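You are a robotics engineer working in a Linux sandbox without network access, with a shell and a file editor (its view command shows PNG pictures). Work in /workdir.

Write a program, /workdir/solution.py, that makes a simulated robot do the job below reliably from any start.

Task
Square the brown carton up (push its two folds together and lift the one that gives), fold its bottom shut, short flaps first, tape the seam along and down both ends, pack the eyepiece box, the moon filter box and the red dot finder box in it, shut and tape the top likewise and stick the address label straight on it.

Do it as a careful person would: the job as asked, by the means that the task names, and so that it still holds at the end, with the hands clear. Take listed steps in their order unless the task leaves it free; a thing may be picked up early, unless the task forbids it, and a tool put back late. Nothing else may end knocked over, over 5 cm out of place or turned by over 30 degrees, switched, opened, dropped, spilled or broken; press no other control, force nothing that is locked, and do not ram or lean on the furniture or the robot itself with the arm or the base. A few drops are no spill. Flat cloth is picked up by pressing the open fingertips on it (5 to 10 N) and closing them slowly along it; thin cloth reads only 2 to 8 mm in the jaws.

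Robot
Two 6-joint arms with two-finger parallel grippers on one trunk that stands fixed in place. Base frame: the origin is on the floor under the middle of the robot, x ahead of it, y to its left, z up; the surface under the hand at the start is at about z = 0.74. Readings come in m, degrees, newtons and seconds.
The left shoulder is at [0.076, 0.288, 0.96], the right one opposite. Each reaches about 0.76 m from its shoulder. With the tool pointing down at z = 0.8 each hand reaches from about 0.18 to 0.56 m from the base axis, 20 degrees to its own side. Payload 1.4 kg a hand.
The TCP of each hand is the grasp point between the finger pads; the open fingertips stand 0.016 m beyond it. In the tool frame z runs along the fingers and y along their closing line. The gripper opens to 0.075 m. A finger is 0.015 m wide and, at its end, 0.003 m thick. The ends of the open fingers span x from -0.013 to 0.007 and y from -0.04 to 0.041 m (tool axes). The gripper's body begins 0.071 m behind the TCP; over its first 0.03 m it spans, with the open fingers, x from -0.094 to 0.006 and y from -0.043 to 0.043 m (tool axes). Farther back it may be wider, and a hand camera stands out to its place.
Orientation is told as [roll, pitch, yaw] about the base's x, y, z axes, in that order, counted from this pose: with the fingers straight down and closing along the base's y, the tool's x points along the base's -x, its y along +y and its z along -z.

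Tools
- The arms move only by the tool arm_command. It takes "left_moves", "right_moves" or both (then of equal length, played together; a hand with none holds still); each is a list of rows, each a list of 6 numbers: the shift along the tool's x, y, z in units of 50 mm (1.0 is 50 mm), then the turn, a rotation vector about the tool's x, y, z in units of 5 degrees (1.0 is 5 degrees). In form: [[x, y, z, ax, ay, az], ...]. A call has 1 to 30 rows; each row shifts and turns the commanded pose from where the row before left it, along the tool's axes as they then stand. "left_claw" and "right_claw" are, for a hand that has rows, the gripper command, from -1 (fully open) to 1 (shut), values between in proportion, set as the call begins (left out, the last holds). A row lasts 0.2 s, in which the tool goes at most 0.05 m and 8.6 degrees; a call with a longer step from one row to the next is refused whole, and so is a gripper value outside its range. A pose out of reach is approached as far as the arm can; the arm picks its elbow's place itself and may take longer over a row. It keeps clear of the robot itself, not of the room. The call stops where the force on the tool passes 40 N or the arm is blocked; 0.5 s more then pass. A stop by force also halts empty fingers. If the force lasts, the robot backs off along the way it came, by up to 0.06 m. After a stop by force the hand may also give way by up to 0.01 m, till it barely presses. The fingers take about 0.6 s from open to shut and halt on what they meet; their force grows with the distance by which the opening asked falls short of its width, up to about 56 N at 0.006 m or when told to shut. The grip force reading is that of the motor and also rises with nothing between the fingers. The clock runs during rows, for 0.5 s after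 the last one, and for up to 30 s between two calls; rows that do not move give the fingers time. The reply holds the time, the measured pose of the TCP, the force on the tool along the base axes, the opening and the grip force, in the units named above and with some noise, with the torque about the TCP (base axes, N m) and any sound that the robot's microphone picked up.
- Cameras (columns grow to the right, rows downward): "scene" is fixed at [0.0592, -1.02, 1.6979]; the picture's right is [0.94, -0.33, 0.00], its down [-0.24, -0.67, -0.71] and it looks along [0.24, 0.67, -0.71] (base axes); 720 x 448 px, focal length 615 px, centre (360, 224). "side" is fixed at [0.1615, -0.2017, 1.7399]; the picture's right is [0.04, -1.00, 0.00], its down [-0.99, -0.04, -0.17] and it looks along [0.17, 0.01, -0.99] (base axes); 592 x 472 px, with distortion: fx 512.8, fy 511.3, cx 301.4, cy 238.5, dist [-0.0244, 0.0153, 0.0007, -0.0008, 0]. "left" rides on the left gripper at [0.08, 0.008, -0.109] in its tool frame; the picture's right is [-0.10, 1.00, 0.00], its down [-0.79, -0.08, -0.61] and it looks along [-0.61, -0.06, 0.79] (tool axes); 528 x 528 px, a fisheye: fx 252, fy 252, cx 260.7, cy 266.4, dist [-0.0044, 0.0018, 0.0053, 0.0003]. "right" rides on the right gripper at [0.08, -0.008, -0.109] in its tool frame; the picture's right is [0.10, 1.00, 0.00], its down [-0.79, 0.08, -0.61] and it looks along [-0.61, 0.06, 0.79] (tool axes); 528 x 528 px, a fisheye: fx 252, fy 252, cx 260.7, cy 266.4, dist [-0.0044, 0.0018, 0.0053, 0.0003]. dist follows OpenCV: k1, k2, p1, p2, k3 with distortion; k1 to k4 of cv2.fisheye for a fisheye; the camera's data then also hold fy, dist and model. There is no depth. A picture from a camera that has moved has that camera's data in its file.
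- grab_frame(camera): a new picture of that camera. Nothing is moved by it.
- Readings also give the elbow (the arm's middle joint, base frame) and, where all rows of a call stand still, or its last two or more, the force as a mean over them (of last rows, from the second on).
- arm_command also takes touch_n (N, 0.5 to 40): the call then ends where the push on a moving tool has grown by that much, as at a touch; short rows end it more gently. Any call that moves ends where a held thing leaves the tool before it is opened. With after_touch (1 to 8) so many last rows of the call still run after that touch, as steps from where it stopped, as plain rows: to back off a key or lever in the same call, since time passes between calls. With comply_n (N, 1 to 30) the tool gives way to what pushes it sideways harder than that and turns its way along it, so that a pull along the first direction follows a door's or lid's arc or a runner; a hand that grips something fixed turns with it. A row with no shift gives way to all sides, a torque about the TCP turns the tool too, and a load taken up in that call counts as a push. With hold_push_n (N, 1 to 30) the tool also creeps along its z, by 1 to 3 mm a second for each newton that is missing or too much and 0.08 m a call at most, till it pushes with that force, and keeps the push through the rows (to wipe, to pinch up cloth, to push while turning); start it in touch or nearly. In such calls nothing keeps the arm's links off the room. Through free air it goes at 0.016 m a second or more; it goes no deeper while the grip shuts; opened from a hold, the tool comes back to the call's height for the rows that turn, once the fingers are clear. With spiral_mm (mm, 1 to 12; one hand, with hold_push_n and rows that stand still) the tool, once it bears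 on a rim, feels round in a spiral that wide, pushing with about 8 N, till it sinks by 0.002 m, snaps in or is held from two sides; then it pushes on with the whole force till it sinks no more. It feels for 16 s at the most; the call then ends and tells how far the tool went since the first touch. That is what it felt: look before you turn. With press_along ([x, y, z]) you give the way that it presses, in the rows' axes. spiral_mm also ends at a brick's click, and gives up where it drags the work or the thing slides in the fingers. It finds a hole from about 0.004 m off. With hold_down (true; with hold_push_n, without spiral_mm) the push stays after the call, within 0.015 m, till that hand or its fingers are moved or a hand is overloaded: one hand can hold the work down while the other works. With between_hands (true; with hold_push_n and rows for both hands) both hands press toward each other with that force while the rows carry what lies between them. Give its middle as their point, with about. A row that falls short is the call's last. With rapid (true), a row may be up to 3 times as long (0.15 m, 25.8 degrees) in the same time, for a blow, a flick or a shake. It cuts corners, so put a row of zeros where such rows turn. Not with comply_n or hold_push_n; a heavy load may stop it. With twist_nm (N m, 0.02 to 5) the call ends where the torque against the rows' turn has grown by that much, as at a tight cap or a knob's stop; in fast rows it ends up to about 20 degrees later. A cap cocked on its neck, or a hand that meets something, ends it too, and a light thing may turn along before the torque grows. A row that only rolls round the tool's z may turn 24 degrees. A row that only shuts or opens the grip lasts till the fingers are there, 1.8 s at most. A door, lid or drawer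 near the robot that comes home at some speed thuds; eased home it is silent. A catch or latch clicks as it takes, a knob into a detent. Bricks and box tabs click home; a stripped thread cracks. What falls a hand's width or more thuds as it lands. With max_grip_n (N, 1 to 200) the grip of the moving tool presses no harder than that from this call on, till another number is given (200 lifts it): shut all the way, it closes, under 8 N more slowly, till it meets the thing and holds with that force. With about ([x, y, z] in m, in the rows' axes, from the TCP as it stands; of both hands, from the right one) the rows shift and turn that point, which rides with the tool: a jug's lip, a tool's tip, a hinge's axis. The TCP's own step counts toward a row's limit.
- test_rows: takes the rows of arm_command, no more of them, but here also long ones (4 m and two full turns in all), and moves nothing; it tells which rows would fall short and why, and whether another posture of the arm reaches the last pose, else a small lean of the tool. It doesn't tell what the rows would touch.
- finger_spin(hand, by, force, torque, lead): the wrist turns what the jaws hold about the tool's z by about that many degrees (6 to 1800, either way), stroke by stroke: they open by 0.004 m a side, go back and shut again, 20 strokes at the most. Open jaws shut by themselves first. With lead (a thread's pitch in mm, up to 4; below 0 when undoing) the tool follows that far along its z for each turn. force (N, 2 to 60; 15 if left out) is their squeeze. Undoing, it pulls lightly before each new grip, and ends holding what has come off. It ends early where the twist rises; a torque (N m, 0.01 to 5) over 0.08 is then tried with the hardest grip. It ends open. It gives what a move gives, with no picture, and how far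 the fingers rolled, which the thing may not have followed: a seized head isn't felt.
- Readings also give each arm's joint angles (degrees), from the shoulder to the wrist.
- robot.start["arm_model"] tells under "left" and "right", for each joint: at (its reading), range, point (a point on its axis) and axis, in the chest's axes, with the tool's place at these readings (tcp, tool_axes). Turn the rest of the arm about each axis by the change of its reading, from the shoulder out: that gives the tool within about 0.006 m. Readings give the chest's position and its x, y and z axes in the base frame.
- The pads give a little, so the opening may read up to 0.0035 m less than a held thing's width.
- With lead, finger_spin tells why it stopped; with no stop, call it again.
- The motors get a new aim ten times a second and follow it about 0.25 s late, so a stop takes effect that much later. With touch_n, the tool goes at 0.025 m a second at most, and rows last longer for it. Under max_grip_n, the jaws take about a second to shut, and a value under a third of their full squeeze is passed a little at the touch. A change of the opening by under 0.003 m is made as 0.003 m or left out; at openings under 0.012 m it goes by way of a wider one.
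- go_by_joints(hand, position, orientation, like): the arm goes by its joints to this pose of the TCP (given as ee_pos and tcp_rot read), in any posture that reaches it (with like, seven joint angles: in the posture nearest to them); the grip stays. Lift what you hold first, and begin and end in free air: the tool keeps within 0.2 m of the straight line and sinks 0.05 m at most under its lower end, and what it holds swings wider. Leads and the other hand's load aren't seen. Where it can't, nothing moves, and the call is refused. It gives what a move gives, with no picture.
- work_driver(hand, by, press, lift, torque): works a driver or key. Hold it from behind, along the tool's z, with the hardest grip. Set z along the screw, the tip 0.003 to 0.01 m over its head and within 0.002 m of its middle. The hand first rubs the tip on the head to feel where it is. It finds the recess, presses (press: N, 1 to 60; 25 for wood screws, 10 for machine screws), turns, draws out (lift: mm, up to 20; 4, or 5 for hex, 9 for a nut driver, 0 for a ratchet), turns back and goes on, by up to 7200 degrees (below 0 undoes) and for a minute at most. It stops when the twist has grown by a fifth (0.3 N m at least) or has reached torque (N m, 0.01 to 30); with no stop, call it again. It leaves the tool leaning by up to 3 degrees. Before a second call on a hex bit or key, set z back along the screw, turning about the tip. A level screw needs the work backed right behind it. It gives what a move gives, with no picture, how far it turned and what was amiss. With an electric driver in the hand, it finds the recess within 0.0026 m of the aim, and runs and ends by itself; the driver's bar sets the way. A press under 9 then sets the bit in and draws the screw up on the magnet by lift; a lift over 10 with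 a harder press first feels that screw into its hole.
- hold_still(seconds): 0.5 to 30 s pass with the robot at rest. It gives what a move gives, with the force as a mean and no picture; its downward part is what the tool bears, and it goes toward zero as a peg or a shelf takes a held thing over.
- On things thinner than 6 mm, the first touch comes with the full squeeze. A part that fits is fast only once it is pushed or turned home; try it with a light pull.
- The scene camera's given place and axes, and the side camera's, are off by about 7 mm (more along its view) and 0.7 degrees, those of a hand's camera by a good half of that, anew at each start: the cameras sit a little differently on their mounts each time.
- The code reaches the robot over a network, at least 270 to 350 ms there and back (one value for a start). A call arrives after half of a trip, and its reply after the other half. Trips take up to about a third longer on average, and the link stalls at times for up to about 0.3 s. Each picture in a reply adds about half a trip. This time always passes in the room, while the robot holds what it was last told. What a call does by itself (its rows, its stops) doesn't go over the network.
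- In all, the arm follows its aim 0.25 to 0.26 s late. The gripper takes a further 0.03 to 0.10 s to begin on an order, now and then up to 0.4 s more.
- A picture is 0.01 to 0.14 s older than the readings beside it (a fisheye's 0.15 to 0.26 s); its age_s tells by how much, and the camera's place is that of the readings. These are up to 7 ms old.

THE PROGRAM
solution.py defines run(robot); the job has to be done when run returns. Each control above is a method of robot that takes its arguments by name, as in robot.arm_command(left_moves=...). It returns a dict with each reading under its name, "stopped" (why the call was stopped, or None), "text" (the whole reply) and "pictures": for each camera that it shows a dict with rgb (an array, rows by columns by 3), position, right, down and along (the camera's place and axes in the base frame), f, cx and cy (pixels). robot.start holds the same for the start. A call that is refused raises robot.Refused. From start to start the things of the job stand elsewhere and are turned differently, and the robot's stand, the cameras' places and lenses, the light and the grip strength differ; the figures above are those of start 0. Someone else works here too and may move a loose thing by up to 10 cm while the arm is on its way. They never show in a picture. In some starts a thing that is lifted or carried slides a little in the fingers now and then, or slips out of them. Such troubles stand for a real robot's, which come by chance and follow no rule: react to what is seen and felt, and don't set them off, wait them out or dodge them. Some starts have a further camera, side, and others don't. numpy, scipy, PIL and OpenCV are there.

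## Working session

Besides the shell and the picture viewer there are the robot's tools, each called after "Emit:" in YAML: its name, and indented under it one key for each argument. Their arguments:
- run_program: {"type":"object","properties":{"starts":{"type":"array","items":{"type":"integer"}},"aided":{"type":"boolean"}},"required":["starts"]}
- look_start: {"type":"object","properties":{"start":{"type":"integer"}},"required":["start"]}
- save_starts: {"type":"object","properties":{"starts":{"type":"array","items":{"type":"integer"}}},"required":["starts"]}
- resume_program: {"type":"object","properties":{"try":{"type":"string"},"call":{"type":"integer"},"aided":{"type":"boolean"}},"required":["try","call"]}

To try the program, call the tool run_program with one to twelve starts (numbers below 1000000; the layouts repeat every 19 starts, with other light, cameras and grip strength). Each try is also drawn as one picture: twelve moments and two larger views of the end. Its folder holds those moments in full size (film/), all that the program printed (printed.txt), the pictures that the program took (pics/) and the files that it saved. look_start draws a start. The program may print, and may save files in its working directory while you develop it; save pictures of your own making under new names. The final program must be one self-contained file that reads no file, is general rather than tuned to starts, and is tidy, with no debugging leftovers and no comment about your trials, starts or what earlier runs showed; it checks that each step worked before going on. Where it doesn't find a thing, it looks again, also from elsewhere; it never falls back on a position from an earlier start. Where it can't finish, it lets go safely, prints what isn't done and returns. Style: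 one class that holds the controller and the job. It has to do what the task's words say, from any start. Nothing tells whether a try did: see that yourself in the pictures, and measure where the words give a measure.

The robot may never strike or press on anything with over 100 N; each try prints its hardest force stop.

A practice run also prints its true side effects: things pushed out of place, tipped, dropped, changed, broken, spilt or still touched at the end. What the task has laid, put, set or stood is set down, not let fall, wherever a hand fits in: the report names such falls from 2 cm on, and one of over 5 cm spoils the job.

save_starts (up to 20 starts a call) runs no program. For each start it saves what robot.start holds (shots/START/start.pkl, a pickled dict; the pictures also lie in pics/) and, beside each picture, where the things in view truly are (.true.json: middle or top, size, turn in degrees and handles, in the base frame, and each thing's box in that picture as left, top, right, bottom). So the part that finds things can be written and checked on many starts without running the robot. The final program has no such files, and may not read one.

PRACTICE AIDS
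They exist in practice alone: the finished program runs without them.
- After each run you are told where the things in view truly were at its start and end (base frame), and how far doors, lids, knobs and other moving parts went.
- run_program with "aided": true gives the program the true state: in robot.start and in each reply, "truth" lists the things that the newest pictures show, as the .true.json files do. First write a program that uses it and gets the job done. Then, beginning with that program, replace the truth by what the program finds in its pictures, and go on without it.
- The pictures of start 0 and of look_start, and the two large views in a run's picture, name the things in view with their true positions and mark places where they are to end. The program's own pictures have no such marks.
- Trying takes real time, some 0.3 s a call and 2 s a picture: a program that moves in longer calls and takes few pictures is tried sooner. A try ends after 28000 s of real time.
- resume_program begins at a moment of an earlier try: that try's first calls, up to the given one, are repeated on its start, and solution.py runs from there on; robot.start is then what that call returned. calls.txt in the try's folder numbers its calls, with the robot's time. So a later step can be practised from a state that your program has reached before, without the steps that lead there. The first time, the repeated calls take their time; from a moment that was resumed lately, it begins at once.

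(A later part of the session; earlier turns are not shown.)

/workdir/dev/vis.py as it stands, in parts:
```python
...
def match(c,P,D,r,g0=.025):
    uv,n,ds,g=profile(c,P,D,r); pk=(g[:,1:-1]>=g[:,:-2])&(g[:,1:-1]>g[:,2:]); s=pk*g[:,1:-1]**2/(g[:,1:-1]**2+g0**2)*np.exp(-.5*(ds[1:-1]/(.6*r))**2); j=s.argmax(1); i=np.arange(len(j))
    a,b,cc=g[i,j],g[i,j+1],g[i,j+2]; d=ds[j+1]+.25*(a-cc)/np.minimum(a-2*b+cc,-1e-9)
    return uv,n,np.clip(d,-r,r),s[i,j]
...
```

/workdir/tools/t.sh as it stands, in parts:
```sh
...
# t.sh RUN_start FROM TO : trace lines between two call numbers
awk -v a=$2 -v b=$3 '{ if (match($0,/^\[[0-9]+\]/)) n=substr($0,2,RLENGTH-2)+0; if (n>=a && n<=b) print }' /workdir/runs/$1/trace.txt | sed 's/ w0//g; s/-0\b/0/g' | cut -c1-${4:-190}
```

```bash
cd /workdir; cat /tmp/gf4.txt; sed -n 1,125p runs/089_start232/trace.txt | cut -c1-175 | sed 's/|l [^|]*|/|/'
```

```text
088_start232 171 2 true 425,-436,769 75 0 0.58 -0,1,0 76,0,0 | 0.62 -2,2,0 76,0,0 | 0.15 55,-8,25 -65,-22,-52 | 0.17 46,-40,20 -51,-21,-90 | 0.15 42,98,-2 59,0,-180
088_start222 205 2 true 445,-472,769 75 0 0.60 -0,1,0 74,0,0 | 0.62 0,2,0 75,0,0 | 0.39 3,-1,17 74,-20,-50 | 0.30 3,-2,20 82,-21,-91 | 0.26 36,3,-2 75,0,-180
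085_start11 63 3 true 644,-415,789 151 90 0.23 75,-17,-20 -18,0,0 | 0.23 95,-109,-20 -77,0,0 | 0.25 71,-118,4 -87,-21,-51 | 0.36 4,-1,-1 146,-21,-91 | 0.23 53,-66,-22 -28,0,-180
085_start2 61 3 true 658,-419,794 114 63 0.12 -44,97,-25 93,0,0 | 0.13 -75,74,-25 129,0,0 | 0.19 -48,-36,-2 -137,-21,-59 | 0.15 -116,11,-5 -179,-22,-91 | 0.15 -11,108,-27 82,0,-180
084_start210 355 2 true 600,-536,790 142 90 0.13 46,70,-21 88,0,0 | 0.32 149,-38,-21 -7,0,0 | 0.31 2,11,3 135,-21,-52 | 0.59 -0,7,-1 143,-21,-91 | 0.35 160,-90,-23 -13,0,-180
078_start143 201 3 true 651,-400,790 87 44 0.32 -10,5,-21 80,0,0 | 0.31 -8,-14,-21 77,0,0 | 0.45 -11,-4,3 89,-19,-45 | 0.26 -5,-6,-1 86,-20,-90 | 0.25 25,-36,-23 75,0,-180
085_start4 113 2 true 363,-584,789 90 90 0.20 5,29,3 89,-16,-89 | 0.17 -13,-30,-20 85,0,0 | 0.23 -5,18,7 85,-20,-54 | 0.23 24,3,1 81,-20,-91 | 0.17 15,37,-22 90,0,-180
[200] 398 travel |r 475,-396,837 e-3,1,1 F-2,2,1 w56 
[203] 411 travel |r 422,-487,855 e1,0,-5 F0,-1,-1 w56 
  find 206 gun sc42 at 538,-391,767 y157 err -2,0,0 y-3.2
UNFIN salvage 206 538,-391,767 157,0,-180
  206 park l1.8/t27a-150c93
[207] 435 travel |r 422,-487,855 e1,-0,-4 F0,-2,-1 w56 
  207 take r15.6/t150a-0c0
[208] 440 travel |r 562,-421,818 e-1,-3,1 F0,0,0 w56 yello=727,-630,747,-90,90
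[209] 441 close_ |r 562,-421,817 e-1,-3,1 F-1,0,0 w56 
  stayed False 211 gun sc14 at 538,-391,767 y157 err -2,0,0 y-3.2 aim -12,-7 y9
  let go at 211
[212] 444 let_go |r 554,-417,867 e-2,-2,-10 F-1,-0,-1 w56 
[213] 448 travel |r 309,-260,955 e1,-1,-4 F0,-1,0 w56 
  track 216 sc63 at 349,-58,866 y136 err -3,-1,0 y-0.4 W88/88 fl 49,90,51,89 {'lB': 90, 'fB': 50, 'bB': 49, 'rB': 89} guess -0,-0,0 y-0
[217] 454 travel |r 434,-515,840 e-1,1,5 F-1,1,1 w56 
[220] 468 travel |r 450,-511,856 e-3,1,-8 F0,0,-0 w56 
  find 223 gun sc37 at 537,-390,767 y157 err -3,1,0 y-3.2
UNFIN salvage 223 537,-390,767 157,0,-180
  223 park l1.8/t27a-150c93
[224] 493 travel |r 451,-512,857 e-2,1,-6 F-0,-0,-1 w56 
  224 take r21.5/t150a-0c0
[225] 496 travel |r 562,-420,815 e-1,0,-6 F1,-1,0 w56 
[226] 497 close_ |r 562,-419,815 e-1,1,-6 F1,0,-1 w56 
[227] 498 close_ |r 562,-421,819 e-3,3,-10 F-0,1,-0 w56 
  stayed True 229 gun sc18 at 537,-390,767 y157 err -3,1,0 y-3.2 aim -6,-5 y7
[230] 502 take |r 589,-429,783 e-2,2,3 F-3,1,-0 w56 
[231] 503 close_ |r 594,-431,772 e-2,1,4 F-1,-0,-0 w56 
[232] 504 close_ |r 594,-430,767 e6,-3,8 F1,-0,0 w56 
[233] 506 grip |r 595,-430,767 e6,-3,8 F-1,0,2 w22 G=540,-391,767,158,176
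[234] 509 take |r 565,-418,816 e-4,-4,-21 F3,-0,-5 w22 G=509,-381,815,159,175
  234 put rinf/t149a-0c0
[235] 512 travel |r 482,-531,845 e2,1,-17 F-5,-1,-4 w22 G=427,-494,852,144,100
[236] 513 close_ |r 483,-531,845 e2,1,-17 F-3,-1,-3 w22 
[237] 514 close_ |r 483,-531,842 e5,-0,-14 F-1,-0,-3 w22 G=427,-493,849,144,101
[238] 516 put |r 482,-530,794 e0,1,-16 F-1,-1,-2 w22 G=426,-492,801,144,101
[239] 518 set_do |r 483,-531,785 e1,-3,18 F-0,2,2 w22 G=429,-491,793,143,100
[240] 520 grip |r 486,-531,786 e4,-3,18 F-3,1,5 w56 G=430,-485,790,139,90
[241] 522 set_do |r 495,-465,820 e2,-2,5 F2,0,-0 w56 G=430,-477,789,148,90
[242] 526 travel |r 421,-469,960 e-0,1,-3 F2,-1,-0 w56 G=429,-478,789,146,90
  find 244 gun sc27 at 427,-478,789 y146 err -2,0,0 y-0.4
  244 tip_ov r0.0/t9a-90c-135
[245] 536 travel |r 363,-508,887 e4,-0,6 F-2,1,0 w0 
[246] 538 close_ |r 361,-510,846 e3,-2,6 F1,1,2 w0 
[247] 542 tip_ov |r 406,-442,881 e-2,1,-10 F1,1,-1 w0 G=462,-442,789,130,90
UNFIN   to 247 460,-430,769 130,0,0 cpu 12
[248] 544 travel |r 447,-404,937 e0,1,-5 F0,-1,-0 w0 
  find 250 gun sc40 at 456,-437,789 y131 err -6,5,0 y0.9
UNFIN salvage 250 456,-437,789 131,-21,-91
  250 park l0.1/t18a180c90
[251] 556 travel |r 447,-403,937 e0,1,-6 F2,0,0 w0 
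  251 take r1.5/t90a-75c15
[252] 560 travel |r 440,-421,875 e1,2,3 F-1,0,0 w75 
[253] 561 close_ |r 440,-421,875 e1,2,3 F-2,1,-0 w75 
  stayed True 255 gun sc54 at 456,-437,789 y131 err -6,5,0 y0.9 aim -2,5 y-1
[256] 564 take |r 436,-412,826 e2,-3,7 F1,1,0 w75 
[257] 565 close_ |r 435,-411,813 e2,-3,7 F-1,1,0 w75 
[258] 567 grip |r 435,-410,813 e2,-2,7 F0,-2,2 w58 held -13,-1,-1 hd -13,-1,-1 
[259] 569 take |r 438,-414,869 e-3,1,-21 F1,-0,-4 w58 held -13,-0,0 hd -14,2,2 G=464,-446,843,130,90
  259 put rinf/t90a-75c15
[260] 572 travel |r 404,-409,870 e-7,2,-16 F2,-1,-4 w58 held -13,-3,0 hd -13,-1,1 G=386,-446,844,68,90
[261] 573 close_ |r 404,-409,869 e-7,1,-16 F2,-0,-5 w58 held -12,-3,-0 hd -13,-1,1 
[262] 574 close_ |r 404,-409,874 e-9,2,-19 F2,-1,-4 w58 held -12,-3,0 hd -13,-1,1 G=387,-446,848,68,89
[263] 576 put |r 405,-410,827 e-6,-0,-6 F0,0,-3 w58 held -12,-2,-1 hd -12,-1,0 G=388,-447,802,68,90
[264] 577 set_do |r 401,-409,813 e-1,1,9 F-1,1,4 w58 held -12,-3,-2 hd -13,-1,-0 G=383,-446,790,68,89
[265] 579 grip |r 404,-411,810 e2,-1,6 F0,0,1 w75 
[266] 581 set_do |r 403,-410,873 e-3,3,-8 F1,-1,-1 w75 
[267] 583 travel |r 288,-535,886 e1,-0,-1 F0,1,-1 w75 
[270] 598 travel |r 121,-599,981 e1,-2,-3 F0,-0,0 w75 
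  find 273 gun sc30 at 382,-455,790 y69 err -1,-9,1 y0.5
  273 tip_ov r0.7/t45a-141c48
[274] 614 travel |r 336,-411,874 e0,-4,-1 F-1,-0,-1 w0 
[275] 616 close_ |r 336,-408,836 e1,-1,1 F-1,0,2 w0 
[276] 618 close_ |r 337,-413,839 e-0,2,-2 F-0,1,-0 w0 
[277] 621 tip_ov |r 412,-444,878 e-1,2,-7 F0,0,-1 w0 G=427,-467,789,52,90 yello=728,-566,747,-90,90
UNFIN   to 277 460,-460,769 50,0,0 cpu 22
[278] 623 travel |r 334,-542,864 e-0,-1,3 F-1,1,1 w0 
[281] 634 travel |r 304,-550,881 e1,2,-6 F0,-0,-1 w0 
  find 284 gun sc26 at 427,-473,789 y52 err 0,-6,0 y0.2
UNFIN salvage 284 427,-473,789 52,-22,-91
  284 park l2.0/t27a-150c93
[285] 653 travel |r 304,-552,882 e1,0,-5 F0,-1,-1 w0 
  285 take r0.5/t90a-105c-15
[286] 655 travel |r 424,-478,862 e-0,1,4 F-0,0,0 w75 
[287] 656 close_ |r 424,-478,862 e-0,1,3 F-0,1,0 w75 
  stayed True 289 gun sc49 at 427,-473,789 y52 err 0,-6,0 y0.2 aim -1,1 y-0
[290] 659 take |r 438,-452,822 e1,-1,4 F-2,1,1 w75 
[291] 661 close_ |r 443,-448,812 e1,-2,4 F-0,0,0 w75 
[292] 662 close_ |r 444,-448,813 e-2,0,-0 F-1,2,1 w75 
[293] 664 grip |r 444,-448,813 e-1,0,-0 F-1,1,-0 w58 held 3,-3,3 hd 3,-2,2 
[294] 666 take |r 421,-478,860 e-8,3,-26 F0,0,-5 w58 held 3,-3,4 hd 3,-2,5 G=404,-495,834,53,90
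  294 put rinf/t90a-105c-15
[295] 667 travel |r 405,-406,870 e-2,-3,-18 F1,-2,-5 w58 held 2,-1,3 hd 2,-0,3 G=394,-429,845,68,90
[296] 668 close_ |r 404,-405,869 e-2,-2,-18 F0,-0,-5 w58 held 2,-2,3 hd 2,-0,3 
[297] 670 close_ |r 405,-410,873 e-5,1,-19 F-1,1,-4 w58 held 4,-1,4 hd 4,0,4 G=395,-432,848,69,90
[298] 671 put |r 405,-410,825 e-3,-4,-10 F1,-1,-2 w58 held 4,-1,3 hd 4,0,2 G=396,-433,802,69,91
[299] 673 set_do |r 403,-410,813 e1,-3,9 F-2,-1,3 w58 held 5,-2,3 hd 5,-1,2 G=393,-432,790,68,90
[300] 675 grip |r 404,-410,806 e1,-3,3 F0,1,1 w75 G=392,-434,789,68,90
[301] 676 set_do |r 405,-409,871 e-2,2,-8 F1,-1,-2 w75 
[302] 679 travel |r 284,-530,884 e-1,1,-5 F0,-1,-0 w75 
  find 304 gun sc33 at 395,-437,790 y68 err 3,-3,1 y-0.2
  304 tip_ov r0.1/t54a-112c15
[305] 691 travel |r 353,-395,873 e-0,-1,-7 F0,-2,-0 w0 
[306] 692 close_ |r 352,-394,837 e0,-2,2 F0,1,1 w0 
[307] 696 tip_ov |r 428,-426,877 e2,1,-7 F1,-2,-0 w0 G=503,-495,769,43,0
UNFIN   to 307 460,-460,769 50,0,0 cpu 10
[308] 698 travel |r 352,-556,864 e0,5,-5 F-0,1,0 w0 
[311] 714 travel |r 384,-589,860 e-3,1,-0 F-1,2,-0 w0 
  find 314 gun sc44 at 504,-499,769 y43 err 1,-4,0 y-0.1
  314 park l3.1/t45a-129c-138
[315] 730 travel |r 385,-589,860 e-2,0,-0 F-0,2,1 w0 
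  315 take r0.3/t10a-180c-0
[316] 732 travel |r 472,-551,822 e-0,2,2 F-2,2,1 w56 yello=727,-630,747,-90,90
[317] 733 close_ |r 472,-551,822 e-0,2,2 F-2,2,1 w56 
  stayed True 319 gun sc78 at 504,-499,769 y43 err 1,-4,0 y-0.1 aim 2,2 y0
[320] 736 take |r 480,-548,776 e1,-2,7 F-1,0,1 w56 
[321] 737 close_ |r 481,-547,765 e1,-3,7 F0,-1,0 w56 
[322] 738 close_ |r 482,-545,764 e1,-2,6 F-0,-0,1 w56 
[323] 740 grip |r 482,-545,764 e1,-2,5 F1,-1,2 w22 held 0,-2,-0 hd -0,-3,-1 G=505,-496,769,43,0
[324] 743 take |r 473,-553,819 e-13,-1,-31 F2,-2,-5 w22 held 0,-3,2 hd -1,-3,2 G=496,-503,821,43,1
  324 lay_ta r1.9/t10a-180c-0 l0.6/t30a136c136
[325] 748 travel |r 504,-204,1130 e2,-4,-32 F2,0,-4 w22 held 3,-2,-1 hd 4,-2,-4 G=508,-215,1074,116,93
[326] 750 close_ |r 504,-203,1130 e2,-4,-32 F2,-1,-4 w22 held 3,-2,-1 hd 3,-3,-4 
[327] 751 close_ |r 501,-202,1127 e2,-3,-34 F1,-1,-4 w22 held 3,-3,-0 hd 4,-2,-5 G=505,-214,1071,118,93
[328] 753 travel |r 500,-202,1127 e1,-3,-34 F1,-1,-4 w22 held 4,-2,-1 hd 4,-2,-5 
  lineup 330 sc66,59 seen 3,-4,-6 turn -1,-2,1 true 0,-1,-3
```

```bash
cd /workdir && for b in 080 081 082 083 084 088; do n=$(ls -d runs/${b}_start* 2>/dev/null | wc -l); echo "== $b ($n)"; cat runs/${b}_start*/printed.txt 2>/dev/null | grep "^Trying" | sort | uniq -c | sort -rn | cut -c1-140; done; for s in 221 225 227; do echo "-- $s"; grep -n "track\|^== \|let go" runs/088_start$s/trace.txt | sed 's/sc[0-9,]* at.*W/W/; s/guess.*//' | awk '/== [0-9]+ 3 /,/== [0-9]+ 4 /;/== [0-9]+ 11 /,/== [0-9]+ 12 /' | cut -c1-150; done
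```

```text
== 080 (12)
     14 Trying to lay it down: there is no place where the hands can get at the work.
      2 Trying to pack the moon filter box: the moon filter box does not show in the carton.
      1 Trying to tape the bottom: the tape does not run all the way.
      1 Trying to fold the long bottom flaps: a flap is not folded far enough.
== 081 (12)
      5 Trying to pack the red dot finder box: a place is out of reach.
      3 Trying to pack the moon filter box: the moon filter box does not show in the carton.
      2 Trying to pack the red dot finder box: there is no place where the hands can get at the work.
      1 Trying to tape the top: the gun has turned in the fingers.
      1 Trying to square the carton up: the carton could not be squared.
      1 Trying to pack the eyepiece box: the eyepiece box slipped out of the fingers.
      1 Trying to pack the eyepiece box: the eyepiece box does not show in the carton.
      1 Trying to fold the short top flaps: no free way was found for the hands.
      1 Trying to fold the short bottom flaps: a place is out of reach.
      1 Trying to fold the long bottom flaps: a flap is not folded far enough.
== 082 (12)
      6 Trying to fold the short top flaps: no free way was found for the hands.
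      6 Trying to fold the short top flaps: a flap is not folded far enough.
      2 Trying to lay it down: the carton does not lie yet.
      2 Trying to fold the long bottom flaps: a flap is not folded far enough.
      1 Trying to square the carton up: the gun slipped out of the fingers.
      1 Trying to pack the moon filter box: the moon filter box does not show in the carton.
      1 Trying to pack the moon filter box: the fingers missed the moon filter box.
      1 Trying to pack the moon filter box: a hand did not get to its place.
      1 Trying to pack the eyepiece box: the fingers missed the eyepiece box.
      1 Trying to pack the eyepiece box: the eyepiece box is no longer where it was.
      1 Trying to pack the eyepiece box: the eyepiece box does not show in the carton.
== 083 (1)
== 084 (12)
      7 Trying to fold the long bottom flaps: a flap is not folded far enough.
      6 Trying to tape the bottom: the gun was lost from sight.
      3 Trying to pack the moon filter box: the moon filter box slipped out of the fingers.
      2 Trying to pack the moon filter box: the moon filter box does not show in the carton.
      2 Trying to fold the short top flaps: a flap is not folded far enough.
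      1 Trying to tape the top: the tape does not run all the way.
      1 Trying to tape the bottom: the gun slipped out of the fingers.
      1 Trying to pack the eyepiece box: the eyepiece box does not show in the carton.
      1 Trying to lay it down: the carton does not lie yet.
== 088 (12)
     10 Trying to tape the bottom: the gun is no longer where it was.
      7 Trying to tape the bottom: the gun was lost from sight.
      6 Trying to fold the long bottom flaps: a flap is not folded far enough.
      3 Trying to tape the bottom: the gun slipped out of the fingers.
      3 Trying to lay it down: the carton does not lie yet.
      2 Trying to fold the long top flaps: a flap is not folded far enough.
      1 Trying to tape the bottom: the fingers missed the gun.
      1 Trying to pack the moon filter box: the moon filter box does not show in the carton.
      1 Trying to pack the eyepiece box: the fingers missed the eyepiece box.
      1 Trying to fold the short top flaps: a flap is not folded far enough.
      1 Trying to fold the short bottom flaps: a flap is not folded far enough.
-- 221
170:== 151 3 t=320 cpu=89 wall=542 mem=281/148
197:  track 171 W88/88 fl 50,89,1,89 {'lB': 90, 'bB': 50, 'rB': 89} 
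217:  track 187 W88/87 fl 50,89,3,88 {'lB': 90, 'bB': 50, 'rB': 89} 
218:  let go at 187
221:  track 192 W88/87 fl 49,90,3,89 {'lB': 90, 'bB': 50, 'rB': 89} 
242:  track 208 W89/89 fl 50,90,10,88 {'lB': 90, 'fB': 9, 'bB': 50, 'rB': 88} 
243:  let go at 208
246:  track 213 W90/89 fl 50,89,9,87 {'lB': 90, 'fB': 9, 'bB': 50, 'rB': 88} 
267:  track 230 W88/87 fl 50,89,12,89 {'lB': 90, 'fB': 12, 'bB': 50, 'rB': 89} 
268:  let go at 230
277:  track 240 W88/87 fl 50,89,12,89 {'lB': 90, 'fB': 12, 'bB': 50, 'rB': 89} 
305:  track 260 W90/90 fl 50,90,50,89 {'lB': 90, 'fB': 50, 'bB': 50, 'rB': 88} 
306:== 260 4 t=496 cpu=103 wall=728 mem=281/150
603:== 512 11 t=990 cpu=177 wall=1436 mem=281/150
630:  track 532 W90/90 fl 50,90,2,87 {'lB': 90, 'fB': 90, 'lT': 91, 'bB': 90, 'fT': 51, 'rB': 90, 'rT': 88} 
651:  track 549 W91/90 fl 51,91,50,88 {'lB': 90, 'fB': 90, 'lT': 91, 'bB': 90, 'fT': 50, 'bT': 49, 'rB': 90, 'rT': 88} 
652:== 549 12 t=1051 cpu=180 wall=1514 mem=281/150
-- 225
139:== 125 3 t=274 cpu=66 wall=500 mem=278/148
166:  track 145 W88/88 fl 50,88,-1,87 {'lB': 90, 'bB': 49, 'rB': 89} 
188:  track 162 W89/89 fl 49,90,11,88 {'lB': 90, 'fB': 9, 'bB': 49, 'rB': 88} 
189:  let go at 162
192:  track 167 W89/89 fl 48,90,11,88 {'lB': 90, 'fB': 9, 'bB': 49, 'rB': 88} 
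212:  track 183 W88/87 fl 48,90,13,89 {'lB': 90, 'fB': 12, 'bB': 49, 'rB': 89} 
213:  let go at 183
216:  track 188 W88/87 fl 48,90,13,89 {'lB': 90, 'fB': 12, 'bB': 49, 'rB': 89} 
238:  track 205 W88/87 fl 49,90,48,89 {'lB': 90, 'fB': 46, 'bB': 49, 'rB': 89} 
239:== 205 4 t=401 cpu=76 wall=627 mem=278/149
551:== 477 11 t=875 cpu=124 wall=1244 mem=278/149
578:  track 497 W93/87 fl 49,90,2,89 {'lB': 90, 'fB': 90, 'bB': 90, 'lT': 91, 'rB': 90, 'fT': 49, 'rT': 89} 
598:  track 513 W93/87 fl 49,91,50,90 {'lB': 90, 'fB': 90, 'bB': 90, 'lT': 91, 'rB': 90, 'fT': 49, 'bT': 49, 'rT': 89} 
599:== 513 12 t=927 cpu=127 wall=1302 mem=278/149
-- 227
151:== 129 3 t=277 cpu=66 wall=567 mem=284/148
180:  track 150 W88/88 fl 51,91,0,90 {'lB': 91, 'bB': 51, 'rB': 89} 
208:  track 170 W88/87 fl 52,91,47,90 {'lB': 91, 'fB': 47, 'bB': 51, 'rB': 89} 
209:== 170 4 t=342 cpu=69 wall=629 mem=284/148
501:== 419 11 t=784 cpu=117 wall=1219 mem=284/149
528:  track 439 W93/87 fl 49,90,3,89 {'lB': 90, 'lT': 91, 'fB': 90, 'fT': 50, 'bB': 90, 'rB': 90, 'rT': 89} 
552:  track 457 W94/87 fl 52,88,27,89 {'lB': 90, 'lT': 90, 'fB': 90, 'fT': 39, 'bB': 90, 'bT': 27, 'rB': 90, 'rT': 89} 
553:  let go at 457
556:  track 462 W93/87 fl 39,88,27,89 {'lB': 90, 'lT': 90, 'fB': 90, 'fT': 39, 'bB': 90, 'bT': 27, 'rB': 90, 'rT': 89} 
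572:  track 477 W93/87 fl 40,89,29,89 {'lB': 90, 'lT': 90, 'fB': 90, 'fT': 39, 'bB': 90, 'bT': 27, 'rB': 90, 'rT': 89} 
591:  track 493 W93/87 fl 40,88,44,90 {'lB': 90, 'lT': 90, 'fB': 90, 'fT': 39, 'bB': 90, 'bT': 46, 'rB': 90, 'rT': 89} 
592:== 493 12 t=915 cpu=142 wall=1384 mem=284/150
```

```bash
cd /workdir && sed -n 197,305p runs/088_start221/trace.txt | grep -v "travel\|>" | cut -c1-170
```

```text
  track 171 sc61 at 424,-132,866 y131 err -2,0,0 y0.4 W88/88 fl 50,89,1,89 {'lB': 90, 'bB': 50, 'rB': 89} guess -5,-6,0 y0
  171 bend r4.7/t54a169c95 l0.1/t45a116c174
[173] 361 close_ |l 496,-61,919 e1,2,10 F2,1,1 w0 |r 355,-187,1004 e0,-0,4 F-1,0,2 w40 
[174] 362 close_ |l 497,-62,918 e0,4,8 F-0,1,-0 w0 |r 355,-187,1004 e-0,0,2 F0,-1,1 w40 
[175] 363 bend |l 486,-71,909 e-1,3,-8 F2,-0,-0 w0 |r 367,-176,1003 e-4,-2,-6 F-2,-2,-1 w40 
[176] 365 bend |l 481,-75,909 e22,14,-6 F3,2,0 w0 |r 370,-168,1004 e-6,-11,-9 F-4,-3,-1 w40 C=365,-179,867,-49,90 fB=8
[176]   est 13 eff 0.0 bias 0,0,1
[177] 366 bend |l 480,-73,909 e25,23,-10 F1,6,-3 w0 |r 378,-163,991 e-11,-19,-11 F-5,-5,3 w40 C=371,-185,881,-46,96 fB=11 bT=2
[177]   est 20 eff -0.5 bias 2,1,1
[178] 368 bend |l 489,-70,910 e29,26,-7 F2,6,-2 w0 |r 386,-162,984 e-11,-23,-10 F-6,-5,3 w40 C=382,-182,874,-46,93 rB=88
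[178]   est 17 eff 0.0 bias 3,3,4
[179] 369 bend |l 484,-75,911 e42,31,-13 F7,4,-0 w0 |r 377,-161,985 e-10,-24,-18 F-3,-5,1 w40 C=372,-181,875,-48,93
[179]   est 14 eff 1.9 bias -1,-0,9
[180] 370 bend |l 479,-79,912 e51,34,-17 F9,4,-1 w0 |r 371,-162,984 e-16,-25,-25 F-6,-4,0 w41 C=365,-182,874,-49,93 bT=0
[180]   est 13 eff 3.8 bias 1,-1,14
[181] 371 bend |l 475,-81,912 e55,37,-22 F8,6,-3 w0 |r 371,-164,986 e-19,-27,-24 F-7,-5,1 w41 C=363,-185,876,-49,94
[181]   est 13 eff 5.0 bias 5,0,19
[183] 377 bend |l 502,-56,938 e-1,1,3 F-4,2,-0 w0 |r 353,-188,1027 e-1,-0,-5 F1,1,-1 w40 C=355,-197,866,-46,90 fB=2
  track 187 sc61 at 410,-147,866 y133 err -2,-1,0 y-0.6 W88/87 fl 50,89,3,88 {'lB': 90, 'bB': 50, 'rB': 89} guess -14,-15,0 y2
  let go at 187
[188] 384 let_go |l 426,32,1097 e-3,1,2 F-3,1,-3 w0 |r 339,-302,1064 e0,3,1 F-0,2,-1 w40 
  track 192 sc63 at 410,-147,866 y133 err -3,-0,0 y-0.6 W88/87 fl 49,90,3,89 {'lB': 90, 'bB': 50, 'rB': 89} guess -1,0,0 y0
  192 bend r7.0/t45a-103c155 l0.2/t45a90c-158
[194] 395 close_ |l 483,-71,911 e1,3,5 F0,0,1 w0 |r 338,-199,1006 e-0,-2,4 F1,1,2 w40 
[195] 397 bend |l 473,-81,909 e-1,3,-7 F4,-2,0 w0 |r 352,-188,1005 e-3,-1,1 F0,-2,-0 w40 
[196] 398 bend |l 467,-83,909 e20,14,-10 F4,3,-0 w0 |r 358,-184,1004 e-12,-4,-2 F-4,-3,1 w40 C=355,-199,867,-46,90 fB=9
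[196]   est 16 eff 0.0 bias 0,1,0
[197] 400 bend |l 472,-86,921 e23,16,3 F-1,6,0 w0 |r 364,-173,996 e-19,-5,2 F-5,-4,3 w40 C=355,-195,866,-47,90 fB=18
[197]   est 25 eff -0.5 bias -2,2,0
[198] 401 bend |l 481,-77,912 e25,16,-7 F8,2,-0 w0 |r 370,-165,985 e-22,-5,-1 F-6,-3,3 w40 C=362,-186,876,-48,94 bT=2
[198]   est 26 eff -0.4 bias -1,3,2
[199] 402 bend |l 476,-78,907 e36,25,-15 F3,4,-1 w0 |r 369,-168,985 e-24,-1,-1 F-6,-3,2 w40 C=360,-189,876,-48,93 bT=0
[199]   est 24 eff 1.2 bias 2,-0,6
[200] 404 bend |l 472,-83,910 e44,29,-15 F9,5,-1 w0 |r 370,-175,985 e-26,-4,-4 F-8,-4,1 w41 C=361,-197,876,-46,94 W=89
[200]   est 23 eff 2.9 bias 5,-3,10
[201] 405 bend |l 469,-84,912 e51,34,-17 F10,5,-1 w0 |r 370,-176,985 e-27,-9,-13 F-7,-6,1 w41 C=361,-201,875,-46,93 fB=20 bT=-2
[201]   est 23 eff 4.6 bias 2,-3,14
[202] 406 bend |l 465,-88,912 e51,32,-19 F10,4,-1 w0 |r 366,-173,993 e-28,-9,-10 F-8,-6,1 w41 C=351,-201,885,-49,97
[202]   est 26 eff 5.0 bias -2,-3,19
[204] 411 bend |l 489,-66,936 e-0,-0,6 F-5,1,-0 w0 |r 343,-195,1028 e0,1,-6 F-1,1,-2 w40 C=329,-212,866,-52,90 fB=9 bT=0
  track 208 sc63 at 387,-166,866 y128 err -3,-1,0 y0.1 W89/89 fl 50,90,10,88 {'lB': 90, 'fB': 9, 'bB': 50, 'rB': 88} guess -23,-19,0 y-5
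  let go at 208
[209] 418 let_go |l 448,26,1083 e-1,0,3 F-5,2,-2 w0 |r 336,-320,1066 e2,4,0 F-1,2,-0 w40 
  track 213 sc60 at 387,-165,866 y127 err -3,0,0 y-0.6 W90/89 fl 50,89,9,87 {'lB': 90, 'fB': 9, 'bB': 50, 'rB': 88} guess 0,1,0 y-1
  213 bend r8.1/t36a-168c104 l0.4/t45a90c111
[215] 429 close_ |l 458,-87,905 e-0,3,-2 F1,-1,-0 w0 |r 330,-217,1006 e-0,1,1 F2,0,1 w40 
[216] 430 close_ |l 461,-90,911 e2,3,7 F-1,1,-0 w0 |r 331,-218,1006 e0,0,3 F0,0,0 w40 
[217] 431 close_ |l 459,-90,907 e2,2,4 F1,-1,0 w0 |r 330,-217,1006 e-0,-0,4 F-0,-0,1 w40 
[218] 433 bend |l 447,-96,894 e-1,3,-10 F2,-1,0 w0 |r 344,-207,998 e-5,-1,-4 F-1,-0,-1 w40 
[219] 434 bend |l 438,-101,897 e33,16,-8 F6,1,0 w0 |r 349,-202,997 e-13,-8,-11 F-3,-3,1 w40 C=327,-212,867,-52,90 fB=18
[219]   est 25 eff 0.0 bias 0,1,-3
[220] 436 bend |l 448,-94,899 e21,17,-5 F0,4,-2 w0 |r 355,-197,981 e-18,-9,-13 F-4,-4,2 w40 C=335,-206,869,-52,91
[220]   est 28 eff -0.8 bias 0,3,-2
[221] 437 bend |l 452,-94,899 e28,23,-6 F1,6,-1 w0 |r 362,-194,977 e-18,-11,-11 F-6,-5,2 w40 C=341,-204,866,-52,90 fB=23 bT=2
[221]   est 30 eff -0.2 bias 1,5,2
[222] 438 bend |l 451,-94,901 e38,30,-12 F7,4,-2 w0 |r 361,-194,977 e-15,-11,-10 F-6,-4,2 w40 
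[222]   est 27 eff 1.2 bias 1,4,7
[223] 440 bend |l 443,-102,902 e47,29,-15 F11,2,-0 w0 |r 352,-197,977 e-23,-14,-23 F-6,-4,1 w40 C=330,-207,866,-52,90 bT=-1 W=87
[223]   est 27 eff 3.0 bias 0,2,13
[224] 441 bend |l 440,-104,902 e54,32,-18 F8,4,-1 w0 |r 352,-197,976 e-29,-15,-22 F-8,-5,2 w41 C=328,-209,867,-52,90 fB=25
[224]   est 27 eff 4.7 bias 3,5,18
[226] 446 bend |l 466,-84,930 e-0,-0,6 F-5,3,-1 w0 |r 330,-217,1027 e1,0,-5 F-0,-0,-1 w40 C=329,-205,866,-53,90 fB=12
  track 230 sc62 at 389,-162,866 y127 err -3,-0,0 y0.0 W88/87 fl 50,89,12,89 {'lB': 90, 'fB': 12, 'bB': 50, 'rB': 89} guess 2,3,0 y-0
  let go at 230
[231] 452 let_go |l 346,-83,1088 e3,-1,-8 F1,-0,-0 w0 |r 285,-324,1067 e2,2,1 F0,2,-1 w40 
[232] 454 let_go |l 325,-81,1118 e-0,3,2 F-1,2,-2 w0 |r 285,-324,1067 e2,2,1 F-0,0,-0 w40 
[233] 455 let_go |l 325,-81,1118 e-0,3,3 F-2,2,-2 w0 |r 289,-324,1075 e-7,-0,-33 F-0,-0,-0 w40 
[234] 456 let_go |l 325,-81,1118 e-0,3,3 F-2,1,-2 w0 |r 290,-324,1076 e-7,-0,-32 F0,-0,1 w40 
[235] 457 let_go |l 325,-82,1118 e-1,3,3 F-1,2,-2 w0 |r 326,-324,1104 e-0,-1,-4 F-1,1,-1 w40 
  track 240 sc64 at 390,-161,866 y127 err -2,0,0 y0.0 W88/87 fl 50,89,12,89 {'lB': 90, 'fB': 12, 'bB': 50, 'rB': 89} guess 0,0,0 y-0
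  240 bend r9.0/t45a167c-94 l0.7/t54a79c30
[242] 473 close_ |l 476,-92,909 e2,2,11 F0,-0,1 w0 |r 327,-214,1008 e-0,1,0 F1,1,1 w40 
[243] 474 close_ |l 476,-93,907 e-0,2,10 F-1,-1,0 w0 |r 329,-215,1007 e-0,2,0 F-1,-0,-1 w40 
[244] 476 bend |l 467,-100,898 e-1,2,-6 F5,-3,-0 w0 |r 342,-203,1002 e-3,-1,-2 F-1,-0,1 w40 
[245] 477 bend |l 454,-103,897 e27,18,-7 F4,3,0 w0 |r 347,-192,996 e-9,-16,-4 F-5,-3,0 w40 C=331,-207,866,-51,90 fB=22
[245]   est 33 eff 0.0 bias -0,0,-0
[246] 479 bend |l 467,-104,909 e16,11,6 F-1,4,-1 w0 |r 359,-194,989 e-12,-17,-1 F-4,-3,3 w40 C=339,-206,868,-51,91 fB=24 bT=4 W=89
[246]   est 37 eff -1.0 bias 4,3,-0
[247] 480 bend |l 471,-101,904 e14,8,-3 F3,0,1 w0 |r 371,-190,984 e-10,-17,3 F-6,-3,4 w40 C=345,-207,866,-51,90 fB=34 bT=8
[247]   est 46 eff -1.0 bias 2,4,1
[248] 481 bend |l 472,-100,904 e15,6,-3 F4,1,2 w0 |r 375,-185,980 e-5,-19,10 F-3,-5,3 w40 C=348,-207,866,-50,90 fB=40
[248]   est 52 eff -0.4 bias -2,5,3
[249] 482 bend |l 470,-98,905 e18,10,-3 F5,1,-0 w0 |r 376,-182,977 e-2,-20,15 F-3,-5,6 w40 fB=46 bT=4
[249]   est 56 eff 0.6 bias -6,5,4
[250] 483 bend |l 468,-98,905 e21,12,-3 F7,1,-0 w0 |r 375,-178,975 e2,-20,22 F-0,-6,5 w40 C=345,-205,866,-49,90 fB=50 bT=2
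[250]   est 59 eff 1.8 bias -10,5,5
[251] 484 bend |l 466,-100,905 e21,12,-3 F5,1,0 w0 |r 375,-178,971 e7,-19,28 F-0,-5,6 w40 C=343,-207,866,-49,90 fB=54
[251]   est 63 eff 3.1 bias -11,5,6
[252] 486 bend |l 465,-101,906 e19,12,-3 F6,-0,0 w0 |r 375,-176,964 e11,-16,31 F1,-3,8 w40 C=341,-207,866,-49,90 fB=64 bT=0
[252]   est 71 eff 4.3 bias -13,7,6
[253] 487 bend |l 465,-100,905 e12,6,-4 F0,2,0 w0 |r 377,-172,952 e14,-13,31 F1,-3,7 w40 fB=79 fT=4
[253]   est 84 eff 5.0 bias -14,9,7
[254] 488 bend |l 465,-100,905 e9,6,-5 F3,1,-1 w0 |r 378,-171,945 e13,-9,28 F1,-1,5 w40 C=339,-206,866,-49,90 fB=88 rB=90
[254]   est 92 eff 5.0 bias -14,12,7
[256] 493 bend |l 483,-86,928 e-1,1,4 F-4,2,-0 w0 |r 361,-193,1022 e0,-3,-5 F0,1,-0 w40 C=347,-208,866,-49,90 fB=50 rB=88
  track 260 sc63 at 403,-158,866 y131 err -2,-0,0 y0.3 W90/90 fl 50,90,50,89 {'lB': 90, 'fB': 50, 'bB': 50, 'rB': 88} guess 13,4,0 y4
```

```bash
cd /workdir && sed -n 166,238p runs/088_start225/trace.txt | grep -v "travel\|>" | cut -c1-170
```

```text
  track 145 sc59 at 417,-128,866 y133 err 0,3,0 y-1.6 W88/88 fl 50,88,-1,87 {'lB': 90, 'bB': 49, 'rB': 89} guess -2,0,0 y-0
  145 bend r4.7/t54a169c95 l0.1/t45a103c-176
[147] 314 close_ |l 490,-53,917 e2,2,11 F0,-0,1 w0 |r 349,-187,1001 e0,-0,2 F-0,1,1 w40 
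[148] 315 close_ |l 489,-54,914 e2,2,10 F-1,1,1 w0 |r 349,-188,1003 e-0,-1,-5 F0,-0,0 w40 
[149] 317 bend |l 481,-62,908 e1,3,-6 F2,-1,0 w0 |r 361,-176,1005 e-3,-3,-6 F-1,-1,-0 w40 C=362,-182,867,-45,90
[150] 318 bend |l 475,-66,908 e18,10,-7 F5,-0,0 w0 |r 365,-170,1006 e-5,-12,-9 F-2,-3,0 w40 C=362,-179,866,-46,90 fB=6
[150]   est 11 eff 0.0 bias -1,0,4
[151] 319 bend |l 474,-66,912 e24,19,-9 F4,3,-1 w0 |r 376,-159,998 e-5,-18,-7 F-4,-4,2 w40 C=362,-179,868,-45,90 fB=22
[151]   est 25 eff -0.4 bias -0,2,3
[152] 321 bend |l 484,-58,911 e21,19,-4 F1,6,-1 w0 |r 382,-157,980 e-9,-22,-12 F-5,-5,3 w40 C=370,-171,870,-46,91 fB=18 bT=2
[152]   est 21 eff -0.6 bias -0,3,4
[153] 322 bend |l 479,-63,912 e36,26,-8 F2,6,0 w0 |r 373,-157,977 e-10,-26,-23 F-4,-4,1 w40 C=362,-169,866,-49,90 fB=16 bT=0
[153]   est 17 eff 1.2 bias -3,1,9
[154] 323 bend |l 473,-70,912 e45,28,-13 F9,4,0 w0 |r 365,-158,978 e-18,-25,-30 F-5,-5,0 w40 C=353,-169,867,-52,90
[154]   est 17 eff 3.2 bias -0,1,16
[155] 324 bend |l 472,-71,913 e52,30,-16 F8,4,-2 w0 |r 368,-158,979 e-21,-27,-26 F-8,-5,2 w40 C=352,-172,869,-51,91 fB=20
[155]   est 19 eff 4.8 bias 6,4,22
[156] 325 bend |l 472,-71,912 e51,29,-17 F7,5,-2 w0 |r 373,-162,978 e-23,-30,-29 F-8,-6,2 w40 C=356,-176,869,-51,91 fB=22 rB=88 W=89
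[156]   est 19 eff 5.0 bias 11,7,28
[158] 330 bend |l 496,-46,937 e-0,1,5 F-4,1,-2 w0 |r 353,-184,1027 e0,-0,-6 F0,1,-2 w40 C=352,-181,866,-49,90 fB=9
  track 162 sc68 at 408,-133,866 y130 err -3,-1,0 y-0.6 W89/89 fl 49,90,11,88 {'lB': 90, 'fB': 9, 'bB': 49, 'rB': 88} guess -9,-5,0 y-3
  let go at 162
[163] 338 let_go |l 422,35,1097 e-2,0,2 F-3,0,-2 w0 |r 334,-192,1136 e-1,-1,-1 F-0,0,-2 w40 
  track 167 sc63 at 408,-133,866 y131 err -3,-1,0 y-0.3 W89/89 fl 48,90,11,88 {'lB': 90, 'fB': 9, 'bB': 49, 'rB': 88} guess -0,0,0 y0
  167 bend r5.9/t45a180c-79 l0.2/t54a79c-150
[169] 349 close_ |l 485,-58,900 e1,5,-4 F1,-0,0 w0 |r 352,-191,1006 e2,0,-2 F1,2,1 w40 
[170] 350 close_ |l 487,-60,911 e1,5,-4 F-2,1,-1 w0 |r 352,-191,1007 e2,1,-3 F1,1,-0 w40 
[171] 351 bend |l 477,-69,912 e-0,4,-7 F6,-2,-0 w0 |r 365,-180,1001 e-3,-2,-5 F-1,-2,-1 w40 
[172] 353 bend |l 470,-71,915 e23,17,-8 F4,3,0 w0 |r 368,-171,996 e-7,-19,-8 F-4,-4,1 w40 fB=19
[172]   est 26 eff 0.0 bias -0,-0,1
[173] 354 bend |l 479,-71,921 e16,12,5 F2,3,0 w0 |r 376,-171,984 e-12,-21,-9 F-5,-3,2 w40 C=355,-178,869,-49,91 fB=21 bT=2
[173]   est 29 eff -0.7 bias 2,2,2
[174] 355 bend |l 483,-66,908 e22,16,-9 F9,2,-0 w0 |r 381,-168,979 e-12,-26,-7 F-6,-5,2 w40 C=361,-175,870,-49,91 bT=7
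[174]   est 29 eff -0.1 bias 0,3,6
[175] 357 bend |l 476,-69,906 e30,22,-15 F4,4,0 w0 |r 376,-169,979 e-12,-31,-11 F-6,-7,1 w40 C=356,-177,869,-49,91 bT=3
[175]   est 27 eff 1.6 bias -2,3,11
[176] 358 bend |l 475,-72,910 e37,25,-14 F8,3,-1 w0 |r 373,-167,979 e-15,-36,-13 F-5,-6,0 w40 C=352,-176,869,-49,91 fB=23 W=87
[176]   est 27 eff 3.3 bias -3,4,16
[177] 359 bend |l 470,-73,911 e40,27,-15 F6,6,-0 w0 |r 371,-167,977 e-20,-40,-16 F-7,-7,2 w40 C=348,-176,868,-50,90 fB=26 bT=1
[177]   est 29 eff 4.9 bias -2,6,21
[179] 364 bend |l 492,-53,931 e-1,1,3 F-1,0,-0 w0 |r 352,-194,1027 e1,-2,-7 F0,-0,-1 w40 C=352,-176,866,-49,90 fB=12
  track 183 sc63 at 409,-130,866 y131 err -3,-2,0 y-0.4 W88/87 fl 48,90,13,89 {'lB': 90, 'fB': 12, 'bB': 49, 'rB': 89} guess 1,3,0 y-0
  let go at 183
[184] 369 let_go |l 447,39,1080 e-1,-1,-1 F-3,1,-2 w0 |r 321,-180,1138 e0,0,-2 F-0,0,-2 w40 
  track 188 sc64 at 409,-130,866 y131 err -3,-2,0 y-0.4 W88/87 fl 48,90,13,89 {'lB': 90, 'fB': 12, 'bB': 49, 'rB': 89} guess -0,-0,0 y0
  188 bend r7.4/t45a-103c155 l0.4/t54a90c134
[190] 381 close_ |l 484,-59,914 e3,4,7 F1,-0,1 w0 |r 344,-173,1005 e1,-0,1 F0,-0,0 w40 
[191] 382 close_ |l 483,-60,914 e2,4,6 F-1,1,-0 w0 |r 343,-172,1005 e1,-2,-3 F-0,-0,-1 w40 
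[192] 384 bend |l 473,-69,907 e0,4,-10 F4,-2,-0 w0 |r 357,-160,1004 e-3,-1,-2 F-2,-0,-1 w40 
[193] 385 bend |l 464,-73,908 e30,18,-11 F9,-0,-0 w0 |r 365,-159,999 e-14,-3,-1 F-2,-3,2 w40 C=349,-181,866,-48,90 fB=23
[193]   est 29 eff 0.0 bias -1,1,3
[194] 386 bend |l 469,-70,910 e15,15,-6 F-3,6,-2 w0 |r 374,-146,994 e-12,-4,4 F-6,-4,3 w40 C=350,-174,866,-49,90 fB=33
[194]   est 39 eff -0.8 bias -4,3,3
[195] 388 bend |l 474,-69,911 e9,13,-5 F-2,3,-1 w0 |r 382,-137,987 e-10,-3,9 F-4,-3,4 w40 C=351,-170,866,-50,90 fB=44
[195]   est 50 eff -0.9 bias -4,2,3
[196] 389 bend |l 477,-70,914 e5,10,-7 F0,-1,-1 w0 |r 389,-131,978 e-0,-1,18 F-1,-2,6 w40 fB=56 bT=3
[196]   est 61 eff -0.6 bias -4,1,3
[197] 390 bend |l 477,-71,913 e6,6,-9 F3,-0,1 w0 |r 392,-128,967 e4,2,20 F-0,-2,5 w40 fB=68
[197]   est 73 eff -0.1 bias -3,-0,3
[198] 392 bend |l 475,-69,913 e2,4,-9 F4,-1,0 w0 |r 394,-127,957 e8,6,24 F0,1,5 w40 fB=79
[198]   est 83 eff 0.3 bias -3,-2,2
[199] 392 bend |l 474,-69,914 e2,5,-9 F3,-1,-0 w0 |r 394,-128,952 e9,9,24 F0,0,4 w40 fB=84 bT=1
[199]   est 87 eff 0.9 bias -2,-3,2
[201] 398 bend |l 490,-52,935 e0,3,3 F-4,2,-1 w0 |r 371,-150,1022 e0,-0,-6 F2,0,-0 w40 fB=46
  track 205 sc66 at 409,-124,866 y129 err -2,-0,0 y-0.1 W88/87 fl 49,90,48,89 {'lB': 90, 'fB': 46, 'bB': 49, 'rB': 89} guess 1,6,0 y-2
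```

```bash
cd /workdir && grep -c "long bottom" runs/084_start*/printed.txt | grep -v ":0"; cat /tmp/lf2.py | head -30; python - <<'EOF'
import re,glob
for b in ('084','088'):
  for d in sorted(glob.glob(f'/workdir/runs/{b}_start*')):
    L=open(d+'/trace.txt').read().split('\n'); stage=None; cur=None; out=[]
    for l in L:
        m=re.match(r'== \d+ (\d+)',l)
        if m: stage=int(m[1])
        if stage in(3,11):
            m=re.match(r'  \d+ bend (\S+) (\S+)',l)
            if m: cur=m[1]
            m=re.match(r'  track \d+ .* fl (\S+),\S+,(\S+),\S+ ',l)
            if m and cur: out.append(f'{"B" if stage==3 else "T"}{cur.split("/")[0][0]}{cur.split("/")[1]}>{m[1]}/{m[2]}'); cur=None
    print(d[-12:].replace('_start',' '),' '.join(out))
EOF
```

```text
runs/084_start209/printed.txt:1
runs/084_start210/printed.txt:4
runs/084_start213/printed.txt:1
runs/084_start219/printed.txt:1
import re,glob,sys
for run in sorted(glob.glob('/workdir/runs/08[014]_start*')):
    try: L=open(run+'/trace.txt').read().split('\n')
    except: continue
    stage=-1
    for i,l in enumerate(L):
        if l.startswith('=='): stage=int(l.split()[2])
        m=re.match(r'  (\d+) bend (\S+) (\S+)',l)
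        if m and stage==3 and L[i-1].startswith('=='):
            h=m.group(2)[0]; rows=[]
            for x in L[i+1:]:
                if x.startswith('  track'): break
                q=re.match(r'\[\d+\] \d+ (\w+) .*\|'+h+r' (-?\d+),(-?\d+),(-?\d+) e(-?\d+),(-?\d+),(-?\d+) F(-?\d+),(-?\d+),(-?\d+)',x)
                if q: a=re.search(r'bB=(-?\d+)',x); rows.append((q.group(1),*map(int,q.groups()[1:]),a and a.group(1)))
            c=[r for r in rows if r[0]=='close_']; b=[r for r in rows if r[0]=='bend']
            print(run[-3:],m.group(2)[4:].ljust(14),'z',' '.join(f'{r[3]}({r[6]})' for r in c).ljust(27),'|',' '.join(f'{r[3]}({r[6]}){r[-1] or ""}' for r in b[:5]),'n',len(b),re.search(r"'bB': (\d+)",x).group(1))
084 209 Blt54a101c150>20/-0 Blt54a101c175>50/1 Brt27a-170c118>51/50 Tlt54a101c150>49/0 Trt27a-130c-58>49/50
084 210 Blt54a112c148>19/1 Blt63a105c-180>27/0 Blt54a112c100>30/2 Blt54a101c13>35/3 Blt54a101c-175>50/3 Brt27a-170c118>52/48
084 211 Blt45a103c144>46/-1 Brt27a-170c-48>45/51 Tlt45a90c129>47/0 Trt36a-106c-54>45/49
084 212 Blt45a103c144>52/2 Brt27a-150c-47>52/48 Tlt45a90c145>51/3 Trt27a-110c-43>51/46
084 213 Blt54a112c148>26/-2 Blt54a101c175>50/0 Brt27a-170c118>51/49 Tlt45a103c144>51/2 Trt27a-110c-43>51/48
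084 214 Blt54a112c165>51/-0 Brt27a-150c-47>51/48 Tlt36a113c156>50/2 Trt36a-153c-48>50/50
084 215 Blt54a101c150>50/-2 Brt27a-170c-48>53/44 Tlt45a103c144>50/0 Trt27a-150c-47>54/45
084 216 Blt54a112c148>50/0 Brt36a-168c-63>51/47 Tlt45a116c160>47/2 Trt27a-170c132>48/50
084 217 Blt45a103c160>48/-1 Brt27a-130c-44>48/46 Tlt45a103c144>47/3 Trt36a-90c-39>48/49
084 218 Blt54a112c165>50/2 Brt45a167c110>51/51 Tlt45a103c160>50/3 Trt27a-130c-44>51/51
084 219 Blt54a101c164>48/1 Brt36a176c-51>49/9 Brt27a-170c118>51/51 Tlt54a101c150>51/0 Trt27a-170c118>51/47
084 220 Blt54a112c165>50/-1 Brt45a167c110>53/50 Tlt45a116c160>51/2 Trt27a-150c133>52/50
088 221 Blt54a101c164>50/1 Brt54a169c95>50/3 Brt45a-103c155>50/10 Brt36a-168c104>50/12 Brt45a167c-94>50/50 Tlt45a103c144>50/2 Trt45a167c98>51/50
088 222 Blt54a112c165>51/0 Brt54a169c95>47/49
088 223 Blt45a103c144>50/-0 Brt45a180c112>50/50 Tlt45a90c129>49/2 Tlt54a146c78>49/50
088 224 Blt54a101c150>50/0 Brt45a167c-94>51/49 Tlt54a101c150>53/1 Trt54a-101c157>51/46
088 225 Blt54a112c165>50/-1 Brt54a169c95>49/11 Brt45a180c-79>48/13 Brt45a-103c155>49/48 Tlt45a103c144>49/2 Trt45a-103c-37>49/50
088 226 Blt45a103c144>50/1 Brt45a167c98>50/49 Tlt45a90c129>48/-5 Tlt54a146c78>43/51
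088 227 Blt45a103c144>51/0 Brt54a169c95>52/47 Tlt45a90c129>49/3 Tlt54a146c78>52/27 Trt36a-168c-63>40/44
088 228 Blt54a101c150>50/1 Brt54a158c92>48/48 Tlt54a101c150>39/3 Tlt54a101c175>48/3 Trt45a167c98>48/51
088 229 Blt54a112c148>50/1 Brt54a158c92>50/51 Tlt54a101c150>50/1 Trt45a154c83>51/48
088 230 Blt45a103c160>50/-0 Brt54a169c95>50/14 Brt36a-121c-42>49/48
088 231 Blt45a103c144>52/-3 Brt54a169c95>51/49 Tlt45a103c144>51/0 Trt54a169c95>47/45
088 232 Blt54a112c165>48/1 Brt45a180c112>49/50
```

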